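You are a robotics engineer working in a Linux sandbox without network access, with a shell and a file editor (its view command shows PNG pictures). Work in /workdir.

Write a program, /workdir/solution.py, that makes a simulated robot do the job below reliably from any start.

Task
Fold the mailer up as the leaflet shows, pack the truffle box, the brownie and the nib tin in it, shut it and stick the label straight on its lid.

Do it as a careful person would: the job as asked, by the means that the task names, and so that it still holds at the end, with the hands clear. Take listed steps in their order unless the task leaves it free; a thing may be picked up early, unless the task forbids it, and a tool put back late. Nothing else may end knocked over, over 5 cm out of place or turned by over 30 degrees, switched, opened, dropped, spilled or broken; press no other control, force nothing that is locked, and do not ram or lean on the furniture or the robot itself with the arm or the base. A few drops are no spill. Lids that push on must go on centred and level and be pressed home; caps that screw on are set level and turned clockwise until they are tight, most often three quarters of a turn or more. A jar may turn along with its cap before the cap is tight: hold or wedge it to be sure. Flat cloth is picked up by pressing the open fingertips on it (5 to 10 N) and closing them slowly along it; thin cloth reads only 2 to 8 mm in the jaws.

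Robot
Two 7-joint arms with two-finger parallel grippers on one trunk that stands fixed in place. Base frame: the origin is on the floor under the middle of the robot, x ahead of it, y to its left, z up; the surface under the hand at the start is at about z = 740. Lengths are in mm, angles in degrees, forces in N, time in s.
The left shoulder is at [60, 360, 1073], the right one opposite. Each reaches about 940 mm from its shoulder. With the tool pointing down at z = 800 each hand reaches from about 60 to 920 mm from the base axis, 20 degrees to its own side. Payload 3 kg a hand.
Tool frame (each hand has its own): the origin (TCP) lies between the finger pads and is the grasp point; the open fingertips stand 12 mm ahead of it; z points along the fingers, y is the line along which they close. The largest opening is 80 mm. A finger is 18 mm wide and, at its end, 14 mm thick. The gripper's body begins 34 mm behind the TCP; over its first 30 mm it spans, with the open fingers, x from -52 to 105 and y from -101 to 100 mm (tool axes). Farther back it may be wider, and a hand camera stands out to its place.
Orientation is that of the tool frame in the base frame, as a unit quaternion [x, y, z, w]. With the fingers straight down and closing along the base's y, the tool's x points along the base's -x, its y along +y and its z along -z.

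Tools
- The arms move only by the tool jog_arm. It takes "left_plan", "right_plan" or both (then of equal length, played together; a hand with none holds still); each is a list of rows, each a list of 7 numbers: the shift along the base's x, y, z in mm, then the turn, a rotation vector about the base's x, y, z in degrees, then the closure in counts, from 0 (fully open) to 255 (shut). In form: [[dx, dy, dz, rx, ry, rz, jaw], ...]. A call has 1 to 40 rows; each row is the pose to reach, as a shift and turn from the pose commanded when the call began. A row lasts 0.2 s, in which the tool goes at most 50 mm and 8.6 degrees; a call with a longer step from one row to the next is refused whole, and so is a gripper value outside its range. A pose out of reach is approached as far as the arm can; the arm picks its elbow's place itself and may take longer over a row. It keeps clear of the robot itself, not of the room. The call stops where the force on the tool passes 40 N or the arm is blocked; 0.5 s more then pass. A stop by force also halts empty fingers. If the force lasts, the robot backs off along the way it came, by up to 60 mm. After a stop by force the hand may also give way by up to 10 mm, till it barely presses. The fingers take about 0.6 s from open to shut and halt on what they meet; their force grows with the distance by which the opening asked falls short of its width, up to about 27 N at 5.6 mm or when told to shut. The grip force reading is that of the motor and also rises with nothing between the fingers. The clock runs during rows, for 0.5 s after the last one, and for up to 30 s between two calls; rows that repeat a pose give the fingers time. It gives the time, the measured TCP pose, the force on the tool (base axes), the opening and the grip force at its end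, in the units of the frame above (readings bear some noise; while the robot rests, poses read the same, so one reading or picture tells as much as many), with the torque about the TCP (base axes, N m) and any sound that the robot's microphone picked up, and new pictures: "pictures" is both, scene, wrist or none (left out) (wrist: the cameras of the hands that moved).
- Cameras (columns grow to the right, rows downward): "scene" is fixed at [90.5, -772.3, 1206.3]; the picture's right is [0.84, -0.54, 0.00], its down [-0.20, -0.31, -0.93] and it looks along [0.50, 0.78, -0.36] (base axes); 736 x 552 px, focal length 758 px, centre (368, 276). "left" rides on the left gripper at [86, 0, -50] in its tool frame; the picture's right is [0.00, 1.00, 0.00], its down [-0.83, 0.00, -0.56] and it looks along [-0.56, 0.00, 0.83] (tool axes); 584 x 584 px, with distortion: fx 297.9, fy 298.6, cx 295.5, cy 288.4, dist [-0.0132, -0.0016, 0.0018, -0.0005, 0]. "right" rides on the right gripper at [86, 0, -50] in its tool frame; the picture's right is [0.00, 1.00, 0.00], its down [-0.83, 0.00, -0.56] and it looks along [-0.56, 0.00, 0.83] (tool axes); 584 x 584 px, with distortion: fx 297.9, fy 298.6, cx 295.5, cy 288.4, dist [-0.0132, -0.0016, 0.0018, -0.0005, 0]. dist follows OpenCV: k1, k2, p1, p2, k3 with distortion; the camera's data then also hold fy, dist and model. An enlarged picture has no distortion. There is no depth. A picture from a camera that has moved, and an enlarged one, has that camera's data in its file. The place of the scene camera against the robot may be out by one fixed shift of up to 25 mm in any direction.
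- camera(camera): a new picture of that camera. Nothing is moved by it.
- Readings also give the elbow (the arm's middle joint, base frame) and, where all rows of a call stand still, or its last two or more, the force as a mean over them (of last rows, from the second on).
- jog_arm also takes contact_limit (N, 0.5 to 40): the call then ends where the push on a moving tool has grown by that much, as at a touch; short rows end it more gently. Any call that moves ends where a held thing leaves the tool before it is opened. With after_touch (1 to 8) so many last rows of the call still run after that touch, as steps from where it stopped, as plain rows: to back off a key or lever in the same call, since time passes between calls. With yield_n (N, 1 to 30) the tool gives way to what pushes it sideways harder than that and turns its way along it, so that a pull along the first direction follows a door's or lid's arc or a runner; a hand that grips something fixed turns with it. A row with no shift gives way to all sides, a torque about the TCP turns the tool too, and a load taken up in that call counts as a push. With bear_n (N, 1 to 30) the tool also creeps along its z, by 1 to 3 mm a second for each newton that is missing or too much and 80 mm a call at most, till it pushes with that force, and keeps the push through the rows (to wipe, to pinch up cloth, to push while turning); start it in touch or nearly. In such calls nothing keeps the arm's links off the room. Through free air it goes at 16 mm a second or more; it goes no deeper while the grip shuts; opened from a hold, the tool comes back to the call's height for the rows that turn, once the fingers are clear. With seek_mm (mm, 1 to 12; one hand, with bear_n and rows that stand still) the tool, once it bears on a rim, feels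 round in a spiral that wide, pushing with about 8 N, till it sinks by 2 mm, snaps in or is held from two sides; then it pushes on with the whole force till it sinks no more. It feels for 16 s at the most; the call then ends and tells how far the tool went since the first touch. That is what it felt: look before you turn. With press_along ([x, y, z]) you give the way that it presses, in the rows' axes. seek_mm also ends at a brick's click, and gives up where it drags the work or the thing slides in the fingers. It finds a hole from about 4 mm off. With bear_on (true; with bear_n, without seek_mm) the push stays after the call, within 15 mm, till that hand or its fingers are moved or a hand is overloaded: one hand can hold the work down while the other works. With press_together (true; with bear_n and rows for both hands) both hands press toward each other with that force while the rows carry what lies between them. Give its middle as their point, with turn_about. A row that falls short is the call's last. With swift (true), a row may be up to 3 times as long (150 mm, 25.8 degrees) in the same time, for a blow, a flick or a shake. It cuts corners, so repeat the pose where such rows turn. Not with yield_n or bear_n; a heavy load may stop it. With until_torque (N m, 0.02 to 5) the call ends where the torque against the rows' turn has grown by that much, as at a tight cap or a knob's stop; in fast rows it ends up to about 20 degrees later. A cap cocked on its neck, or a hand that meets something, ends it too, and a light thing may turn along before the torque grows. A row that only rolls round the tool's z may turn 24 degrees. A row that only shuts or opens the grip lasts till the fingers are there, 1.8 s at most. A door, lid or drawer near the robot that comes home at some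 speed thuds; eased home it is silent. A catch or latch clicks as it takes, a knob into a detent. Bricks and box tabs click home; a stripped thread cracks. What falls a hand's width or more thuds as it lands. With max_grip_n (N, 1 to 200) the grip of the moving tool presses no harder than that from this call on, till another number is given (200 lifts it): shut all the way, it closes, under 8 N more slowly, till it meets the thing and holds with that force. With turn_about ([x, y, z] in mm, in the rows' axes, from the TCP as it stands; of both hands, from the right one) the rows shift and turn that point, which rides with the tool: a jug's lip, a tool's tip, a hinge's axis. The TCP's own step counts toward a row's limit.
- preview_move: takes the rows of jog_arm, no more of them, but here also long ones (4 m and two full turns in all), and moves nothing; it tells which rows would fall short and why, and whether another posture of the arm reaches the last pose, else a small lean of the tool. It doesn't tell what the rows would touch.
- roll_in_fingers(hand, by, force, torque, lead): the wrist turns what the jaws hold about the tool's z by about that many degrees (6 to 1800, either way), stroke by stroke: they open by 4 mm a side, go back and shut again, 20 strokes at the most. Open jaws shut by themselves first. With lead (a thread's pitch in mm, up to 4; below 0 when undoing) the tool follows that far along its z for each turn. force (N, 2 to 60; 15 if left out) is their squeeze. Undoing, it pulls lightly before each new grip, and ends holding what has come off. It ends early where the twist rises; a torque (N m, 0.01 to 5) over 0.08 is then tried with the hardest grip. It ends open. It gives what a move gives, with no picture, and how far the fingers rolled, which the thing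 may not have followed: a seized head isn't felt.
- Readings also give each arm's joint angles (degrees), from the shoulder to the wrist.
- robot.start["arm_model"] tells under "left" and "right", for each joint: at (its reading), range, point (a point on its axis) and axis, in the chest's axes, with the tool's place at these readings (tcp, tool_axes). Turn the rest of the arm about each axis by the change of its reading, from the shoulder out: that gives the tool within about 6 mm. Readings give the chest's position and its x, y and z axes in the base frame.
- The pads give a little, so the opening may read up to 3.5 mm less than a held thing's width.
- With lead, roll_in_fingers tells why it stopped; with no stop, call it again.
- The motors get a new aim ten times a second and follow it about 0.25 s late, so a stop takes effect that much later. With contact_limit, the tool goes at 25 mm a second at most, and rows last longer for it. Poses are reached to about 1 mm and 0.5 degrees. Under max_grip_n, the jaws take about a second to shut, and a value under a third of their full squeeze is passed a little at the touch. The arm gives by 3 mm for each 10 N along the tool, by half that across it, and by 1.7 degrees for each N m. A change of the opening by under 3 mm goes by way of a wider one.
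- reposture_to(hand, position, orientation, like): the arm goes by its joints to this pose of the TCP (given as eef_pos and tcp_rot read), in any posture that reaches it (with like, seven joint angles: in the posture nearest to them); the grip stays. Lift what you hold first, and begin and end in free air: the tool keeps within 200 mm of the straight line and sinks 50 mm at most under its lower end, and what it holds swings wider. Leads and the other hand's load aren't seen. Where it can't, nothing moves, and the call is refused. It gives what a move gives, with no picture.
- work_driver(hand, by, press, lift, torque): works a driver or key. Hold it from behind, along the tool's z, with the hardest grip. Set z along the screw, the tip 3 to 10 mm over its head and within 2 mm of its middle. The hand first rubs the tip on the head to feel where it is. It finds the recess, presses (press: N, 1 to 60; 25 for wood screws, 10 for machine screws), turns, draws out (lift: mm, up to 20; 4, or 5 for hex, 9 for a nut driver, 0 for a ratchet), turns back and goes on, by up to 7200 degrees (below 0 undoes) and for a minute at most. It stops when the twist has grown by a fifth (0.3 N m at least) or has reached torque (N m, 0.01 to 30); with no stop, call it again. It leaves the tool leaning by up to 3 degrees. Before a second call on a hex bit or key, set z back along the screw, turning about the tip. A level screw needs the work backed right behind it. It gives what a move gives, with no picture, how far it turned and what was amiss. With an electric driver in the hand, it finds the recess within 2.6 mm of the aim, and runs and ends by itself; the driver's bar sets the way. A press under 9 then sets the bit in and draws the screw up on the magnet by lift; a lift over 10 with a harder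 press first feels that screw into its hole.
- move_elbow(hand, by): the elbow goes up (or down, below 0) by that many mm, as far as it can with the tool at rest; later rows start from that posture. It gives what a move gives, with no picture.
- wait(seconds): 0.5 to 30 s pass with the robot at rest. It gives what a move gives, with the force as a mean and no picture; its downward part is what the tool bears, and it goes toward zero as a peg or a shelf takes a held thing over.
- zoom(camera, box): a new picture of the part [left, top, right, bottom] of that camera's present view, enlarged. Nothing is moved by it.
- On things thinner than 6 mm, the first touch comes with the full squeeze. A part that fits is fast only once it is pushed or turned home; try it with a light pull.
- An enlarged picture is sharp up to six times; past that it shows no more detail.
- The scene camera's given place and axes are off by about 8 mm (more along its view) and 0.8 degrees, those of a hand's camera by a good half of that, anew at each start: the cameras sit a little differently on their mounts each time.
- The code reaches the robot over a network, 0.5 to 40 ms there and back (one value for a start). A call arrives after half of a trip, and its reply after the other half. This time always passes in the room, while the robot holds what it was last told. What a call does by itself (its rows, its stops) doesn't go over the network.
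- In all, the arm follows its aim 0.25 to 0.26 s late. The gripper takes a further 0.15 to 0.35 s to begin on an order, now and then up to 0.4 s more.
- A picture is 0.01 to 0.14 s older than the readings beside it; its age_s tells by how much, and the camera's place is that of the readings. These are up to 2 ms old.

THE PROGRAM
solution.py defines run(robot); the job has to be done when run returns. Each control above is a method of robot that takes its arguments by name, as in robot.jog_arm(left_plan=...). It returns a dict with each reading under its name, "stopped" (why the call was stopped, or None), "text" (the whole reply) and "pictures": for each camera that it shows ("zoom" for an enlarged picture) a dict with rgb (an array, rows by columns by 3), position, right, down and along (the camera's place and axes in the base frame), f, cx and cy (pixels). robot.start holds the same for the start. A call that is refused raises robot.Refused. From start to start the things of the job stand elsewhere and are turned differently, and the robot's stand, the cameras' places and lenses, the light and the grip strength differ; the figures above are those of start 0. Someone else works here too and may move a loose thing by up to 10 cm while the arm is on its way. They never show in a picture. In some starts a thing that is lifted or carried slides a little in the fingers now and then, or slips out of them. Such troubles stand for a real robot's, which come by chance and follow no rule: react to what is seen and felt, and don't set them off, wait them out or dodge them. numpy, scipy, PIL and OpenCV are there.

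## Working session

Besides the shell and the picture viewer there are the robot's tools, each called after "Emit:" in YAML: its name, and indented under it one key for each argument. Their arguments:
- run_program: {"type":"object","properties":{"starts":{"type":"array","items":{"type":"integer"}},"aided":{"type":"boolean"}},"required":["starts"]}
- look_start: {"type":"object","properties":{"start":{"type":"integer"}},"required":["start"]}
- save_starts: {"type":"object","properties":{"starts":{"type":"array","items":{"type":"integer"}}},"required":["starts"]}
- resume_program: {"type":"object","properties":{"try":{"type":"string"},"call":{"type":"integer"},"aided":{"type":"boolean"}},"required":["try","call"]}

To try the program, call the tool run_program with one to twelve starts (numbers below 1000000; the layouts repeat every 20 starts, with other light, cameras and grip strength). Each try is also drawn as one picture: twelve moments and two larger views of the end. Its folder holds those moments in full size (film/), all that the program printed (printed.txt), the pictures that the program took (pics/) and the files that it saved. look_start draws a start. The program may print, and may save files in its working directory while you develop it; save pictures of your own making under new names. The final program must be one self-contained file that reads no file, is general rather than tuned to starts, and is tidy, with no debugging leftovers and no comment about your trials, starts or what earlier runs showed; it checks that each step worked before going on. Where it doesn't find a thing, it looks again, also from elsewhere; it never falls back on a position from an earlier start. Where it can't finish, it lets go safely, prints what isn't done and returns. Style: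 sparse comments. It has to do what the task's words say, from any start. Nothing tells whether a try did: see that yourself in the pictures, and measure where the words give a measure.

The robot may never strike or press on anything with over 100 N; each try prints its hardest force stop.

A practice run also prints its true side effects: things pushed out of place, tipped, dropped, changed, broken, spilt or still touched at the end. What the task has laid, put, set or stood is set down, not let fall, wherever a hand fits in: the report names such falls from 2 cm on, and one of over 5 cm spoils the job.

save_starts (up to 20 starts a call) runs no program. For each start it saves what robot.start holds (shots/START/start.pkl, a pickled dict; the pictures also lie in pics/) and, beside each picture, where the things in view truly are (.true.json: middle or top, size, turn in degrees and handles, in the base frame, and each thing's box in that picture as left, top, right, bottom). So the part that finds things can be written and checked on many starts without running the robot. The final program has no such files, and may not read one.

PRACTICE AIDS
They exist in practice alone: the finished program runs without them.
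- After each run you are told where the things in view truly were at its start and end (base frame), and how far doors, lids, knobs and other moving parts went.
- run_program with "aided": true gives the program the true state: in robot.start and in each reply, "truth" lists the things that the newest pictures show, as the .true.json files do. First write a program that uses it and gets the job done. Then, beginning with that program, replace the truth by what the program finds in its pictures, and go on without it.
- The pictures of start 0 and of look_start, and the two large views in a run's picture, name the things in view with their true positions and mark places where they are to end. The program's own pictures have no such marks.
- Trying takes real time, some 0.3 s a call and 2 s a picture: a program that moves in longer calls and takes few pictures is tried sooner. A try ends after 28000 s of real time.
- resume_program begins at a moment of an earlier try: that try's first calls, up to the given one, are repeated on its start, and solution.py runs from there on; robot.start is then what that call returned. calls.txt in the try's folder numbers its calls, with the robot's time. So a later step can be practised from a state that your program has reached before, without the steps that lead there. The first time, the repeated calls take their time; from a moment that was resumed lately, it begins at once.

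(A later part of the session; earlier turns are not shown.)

View /tmp/m.png

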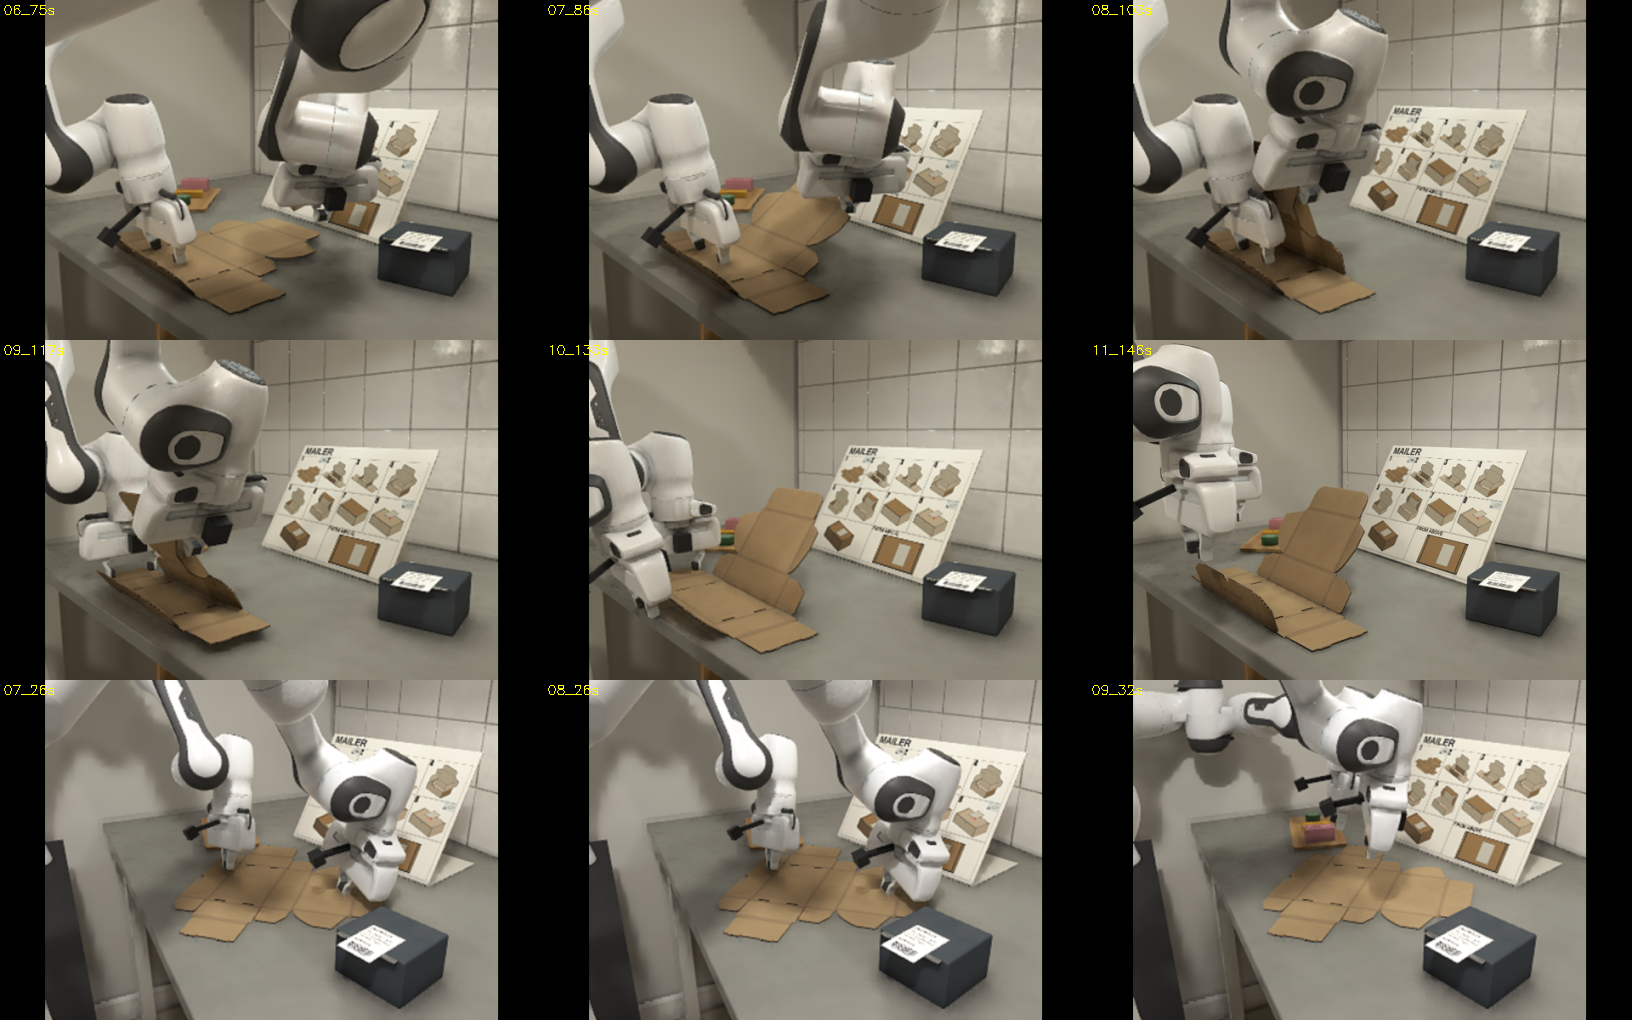

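```bash
cd /workdir; wc -l dev/*.py; ls runs | tail -5
```

```text
   24 dev/e1.py
   14 dev/e2.py
   10 dev/e3.py
    3 dev/e4.py
   39 dev/e5.py
   33 dev/e6.py
   11 dev/e7.py
   52 dev/kin.py
    7 dev/lay.py
  191 dev/lib0.py
  178 dev/lib0_old.py
   20 dev/man.py
   61 dev/mock.py
   11 dev/mont.py
   21 dev/plan.py
  219 dev/steps.py
  193 dev/steps_034.py
  123 dev/steps_old.py
 1210 total
035_start18
035_start19
035_start8
036_start13
036_start19
```

```bash
cd /workdir; cat dev/lib0.py
```

```text
import numpy as np, json, pickle, time
from scipy.spatial.transform import Rotation as Rot
np.set_printoptions(precision=1, suppress=True, linewidth=200)
DOWN = np.diag([-1., 1., -1.])
def rx(a): return Rot.from_euler('x', a, degrees=True).as_matrix()
def ry(a): return Rot.from_euler('y', a, degrees=True).as_matrix()
def rz(a): return Rot.from_euler('z', a, degrees=True).as_matrix()
def rotvec(M): return np.degrees(Rot.from_matrix(M).as_rotvec())
def rotmat(v): return Rot.from_rotvec(np.radians(v)).as_matrix()
def V(*a): return np.array(a, float)
def jaw_of(w): return float(np.clip(255 * (1 - w / 80.), 0, 255))

SIDE = {'left': 1, 'right': -1}
OTHER = {'left': 'right', 'right': 'left'}
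def split(R, h):
    """lean (rotation vector) and roll of a tool, the roll within that wrist's range"""
    axis = np.cross(V(0, 0, -1), R[:, 2]); n = np.linalg.norm(axis)
    lean = axis / max(n, 1e-9) * np.degrees(np.arctan2(n, -R[2, 2]))
    Q = rotmat(lean).T @ R @ DOWN; s = SIDE[h]
    return np.r_[lean, s * ((s * np.degrees(np.arctan2(Q[1, 0], Q[0, 0])) + 245) % 360 - 245)]
def join(o): return rotmat(o[:3]) @ rz(o[3]) @ DOWN
class Fail(Exception): pass
class Bot:
    def __init__(s, robot):
        s.robot = robot; s.cmd = {}; s.jaw = {}; s.n = 0; s.truth = {}; s.said = {}; s.clicks = 0
        s.pressing = set(); s.seen = {h: 1 for h in SIDE}
        s.take(robot.start, False)
        for h in SIDE:
            s.cmd[h] = s.pose(h)
            w = s.r[h + '_grip_width']
            s.jaw[h] = 255 if w < 10 else 0 if w > 78 else jaw_of(w)
    def take(s, r, count=True):
        s.n += count
        if 'left_eef_pos' in r: s.r = r
        if r.get('truth'): s.fresh = {t['name'] for t in r['truth']}; s.truth.update({t['name']: t for t in r['truth']})
        return r
    def pose(s, h): return V(*s.r[h + '_eef_pos']), Rot.from_quat(s.r[h + '_tcp_rot']).as_matrix()
    def force(s, h): return V(*s.r[h + '_contact_force'])
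    def width(s, h): return s.r[h + '_grip_width']
    def sync(s, h): s.cmd[h] = s.pose(h)[0], s.cmd[h][1]
    def call(s, name, **k):
        r = s.take(getattr(s.robot, name)(**k))
        if r.get('stopped'): print(f'  !![{s.n}]', r['stopped'][:95])
        if 'blocked' in (r.get('stopped') or ''): print(s.r['left_joint angles'], s.r['right_joint angles']); raise Fail('blocked')
        for l in r['text'].split('\n'):
            if 'heard' in l: print(f'  ~~[{s.n}]', l[:150]); s.clicks += l.count('click')
        for h in s.pressing: s.cmd[h] = s.pose(h)[0] - V(0, 0, .42 * s.force(h)[2]), s.cmd[h][1]
        return r
    def play(s, paths, **kw):
        """paths: hand -> list of (p, R, jaw), one a row"""
        n = max(len(p) for p in paths.values())
        paths = {h: p + [p[-1]] * (n - len(p)) for h, p in paths.items()}
        pics = kw.pop('pictures', None)
        for i in range(0, n, 40):
            a = dict(kw)
            if pics and i + 40 >= n: a['pictures'] = pics
            for h, path in paths.items():
                p0, R0 = s.cmd[h]; s.pressing.discard(h)
                a[h + '_plan'] = [[*map(float, p - p0), *map(float, rotvec(R @ R0.T)), int(round(j))] for p, R, j in path[i:i + 40]]
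            r = s.call('jog_arm', **a)
            if r['stopped']: s.pressing.clear()
            for h, path in paths.items():
                p, R, s.jaw[h] = path[min(i + 39, n - 1)]; q, Q = s.pose(h); f = s.force(h)
                if r['stopped']: s.cmd[h] = q, Q; s.seen[h] = 1
                elif 'bear_n' in kw:
                    s.cmd[h] = q - V(0, 0, .42 * f[2] * (f[2] > 2)), R; s.seen[h] = 0
                    if kw.get('bear_on'): s.pressing.add(h)
                else:
                    s.cmd[h] = p, R; off = np.linalg.norm(q - p)
                    if off > 9 or np.linalg.norm(rotvec(Q @ R.T)) > 5:
                        print(f'  !![{s.n}] short', h, p, q - p, rotvec(Q @ R.T), f, s.r[h + '_joint angles'])
                        if off > 25: raise Fail('short')
                        if np.linalg.norm(f) < 4: s.cmd[h] = q, Q; s.seen[h] = 1
                    elif np.linalg.norm(f) < 2.5 and s.seen[h] < 4 and q[2] > 790 and s.free(h):
                        s.seen[h] += 1; s.cmd[h] = p + (q - p) / s.seen[h], R
            if r['stopped']: break
            for h in paths:
                if 'bear_n' not in kw and SIDE[h] * s.r[h + '_elbow'][1] > 450:
                    e = s.r[h + '_elbow']; s.call('move_elbow', hand=h, by=120); print('  elbow', h, e, s.r[h + '_elbow'], s.pose(h)[0] - s.cmd[h][0])
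        return r
    def free(s, h): return s.jaw[h] < 250 or not 1 < s.width(h) < 12
    def line(s, h, way, step=40., turn=7., start=None):
        p0, R0, j0 = start or (*s.cmd[h], s.jaw[h]); out = []
        for w in way:
            p = p0 if w[0] is None else V(*w[0]); R = R0 if len(w) < 2 or w[1] is None else w[1]
            j = j0 if len(w) < 3 or w[2] is None else w[2]
            st = w[3] if len(w) > 3 else step
            o0 = split(R0, h); v = split(R, h) - o0
            n = max(1, int(np.ceil(max(np.linalg.norm(p - p0) / st, np.linalg.norm(v) * 1.15 / turn) - 1e-6)))
            out += [(p0 + (p - p0) * k / n, join(o0 + v * k / n), j) for k in range(1, n + 1)]
            p0, R0, j0 = p, R, j
        return out
    def go(s, h, *way, step=40., turn=7., hold=0, **kw):
        rows = s.line(h, way, step, turn)
        return s.play({h: rows + [rows[-1]] * hold}, **kw)
    def go2(s, ways, step=40., turn=7., hold=0, **kw):
        P = {h: s.line(h, w, step, turn) for h, w in ways.items()}
        return s.play({h: r + [r[-1]] * hold for h, r in P.items()}, **kw)
    def show(s, tag='', hands=('left', 'right')):
        t = f"[{s.n}] {tag} t={s.r['clock']:.1f}"
        for h in hands:
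            p, R = s.pose(h)
            t += f" {h[0]} e={p - s.cmd[h][0]} F={s.force(h)} w={s.r[h + '_grip_width']} el={s.r[h + '_elbow'][1]:.0f}"
        s.angles(t)
    def angles(s, tag=''):
        ab = lambda n: ''.join(w[0] if w in ('left', 'right', 'front', 'back') else w[:3].title() for w in n.split()[1:])
        now = {ab(n): t['now'] for n, t in sorted(s.truth.items()) if 'now' in t}
        out = [f'{k}={a:g}' for k, a in now.items() if abs(a - s.said.get(k, 0)) > (.25 if 'Inn' in k and a > 80 or 'Top' in k and a > 60 else 1.9)]
        for o in out: s.said[o.split('=')[0]] = float(o.split('=')[1])
        t = s.truth.get('mailer'); m = t and V(*t['centre'], t['yaw'] + 90, t['tilt'])
        if t and np.abs(m - s.said.get('m', 0)).max() > 1.5: out.append(str(m.astype(int))); s.said['m'] = m
        if out or tag: print('    ', tag, *out)
class Frame:
    def __init__(s, c, yaw): s.c = V(c[0], c[1], 740); s.R = rz(yaw); s.yaw = yaw
    def __call__(s, u, v, z): return s.c + s.R @ V(u, v, z)
    def inv(s, p): return s.R.T @ (p - s.c)
def true_frame(b):
    m = b.truth['mailer']; return Frame(m['centre'], m['yaw'] + 90)
_log = open('log.txt', 'w')
import builtins
def print(*a): builtins.print(*[round(float(x), 2) if isinstance(x, (float, np.floating)) else x for x in a], file=_log, flush=True)
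def preview(b, tg):
    a = {}
    for h, (p, R) in tg.items():
        p0, R0 = b.cmd[h]
        a[h + '_plan'] = [[*map(float, p - p0), *map(float, rotvec(R @ R0.T)), int(b.jaw[h])]]
    return b.call('preview_move', **a)
TIP = 12.3
def corners(R, w=0.):
    return np.array([R @ V(x, y * (w / 2 + 14), TIP) for x in (-8.8, 8.8) for y in (-1, 1)])
def on_table(p, R, w=0., z=0.):
    """TCP over p such that the lowest corner is z above the table"""
    return V(p[0], p[1], 740 + z - corners(R, w)[:, 2].min())
class Hinge:
    def __init__(s, H, e0, n0): s.H, s.e0, s.n0 = H, e0, n0
    def e(s, a): a = np.radians(a); return s.e0 * np.cos(a) + s.n0 * np.sin(a)
    def n(s, a): return s.e(a + 90)
    def at(s, a, r): return s.H + r * s.e(a)
    def push(s, a, r, R, w=0.):
        n = s.n(a); c = corners(R, w) - TIP * R[:, 2]
        return s.at(a, r) - n * (1.5 + (c @ n).max()) - TIP * R[:, 2]
ZZ = V(0, 0, 1)
def snap(b, cam='scene', tag=''):
    r = b.call('camera', camera=cam)
    if 'pictures' in r and not b.robot.start.get('mock'):
        pickle.dump(dict(pic=r['pictures'][cam], cam=cam, r={k: v for k, v in b.r.items() if k not in ('pictures', 'truth', 'arm_model')}, truth=b.truth), open(f'v{b.n:03d}_{cam}_{tag}.pkl', 'wb'))
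def locate(b, *cams, tag=''):
    for c in cams: snap(b, c, tag)
    if 'mailer' not in b.fresh: snap(b)
    return true_frame(b)
def place(b, h, p, R, tol=.3, n=3):
    """nudge the command until the measured pose is p"""
    for _ in range(n):
        e = p - b.pose(h)[0]
        if abs(e[2]) < tol and np.linalg.norm(e) < 4 * tol: break
        b.sync(h); b.go(h, (p, R), hold=1)
    b.sync(h)
def bear(b, h, f, d, rows=3, **k): return b.go(h, (None,), hold=rows - 1, bear_n=f, press_along=list(map(float, d)), **k)
def hold(b, h, p, R, w=80., f=20, z=3):
    q = on_table(p, R, w, z)
    b.go(h, (q + 40 * ZZ, R, jaw_of(w)), (q + 4 * ZZ, None, None, 20))
    bear(b, h, 4, -ZZ, 5)
    if f > 12: bear(b, h, 11, -ZZ, 2)
    bear(b, h, f, -ZZ, 4, bear_on=True); b.show('hold', [h])
def holding(b, h): return b.force(h)[2] > 12
def let_go(b, h, up=50):
    b.go(h, (b.pose(h)[0] + up * ZZ,), step=25, hold=1)
def lift(b, h, hinge, r, R, w, steps, gap=5., a0=0, z=.6):
    """friction lift of a flat panel by its edge; the edge point is hinge.at(0, r)"""
    inward = -hinge.e0; c = corners(R, w)
    low = c[c[:, 2] < c[:, 2].min() + .5]; low = low[low @ inward > (low @ inward).max() - .5].mean(0)
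    q = hinge.at(0, r + gap) - low; q[2] = 740 + z - low[2]; j = jaw_of(w)
    b.go(h, (q + 30 * ZZ, R, j), (q + 2.5 * ZZ, None, None, 15))
    place(b, h, q, R)
    r1 = bear(b, h, min(4, steps[0][1]), inward, 6)
    if r1['stopped'] or (b.pose(h)[0] - q) @ inward > gap + 8: return False
    for f in np.arange(7.5, steps[0][1] + 1, 3.5):
        if bear(b, h, min(f, steps[0][1]), inward, 2)['stopped']: return False
    out = []
    for a, push in steps:
        p = b.cmd[h][0]; d = hinge.at(a, r) - hinge.at(a0, r)
        r1 = b.play({h: [(p + d * k, R, j) for k in (.5, 1, 1)]}, bear_n=push, press_along=list(-hinge.e((a + a0) / 2))); a0 = a
        f = b.force(h); creep = float((p + d - b.pose(h)[0]) @ hinge.e(a)); out.append((a, round(float(f @ hinge.e(a)), 1), round(creep, 1)))
        ok = not r1['stopped'] and (out[-1][1] > push / 2 or creep < 7)
        if not ok: break
    print('lift', ok, out); b.angles()
    return ok
def arc(b, h, hinge, a0, a1, r, R, w=0., da=8, **kw):
    f = lambda x, a: x(a) if callable(x) else x
    A = np.linspace(a0, a1, int(np.ceil(abs(a1 - a0) / da)) + 1)
    return b.go(h, *[(hinge.push(a, f(r, a), f(R, a), w), f(R, a), jaw_of(w)) for a in A], **kw)
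```

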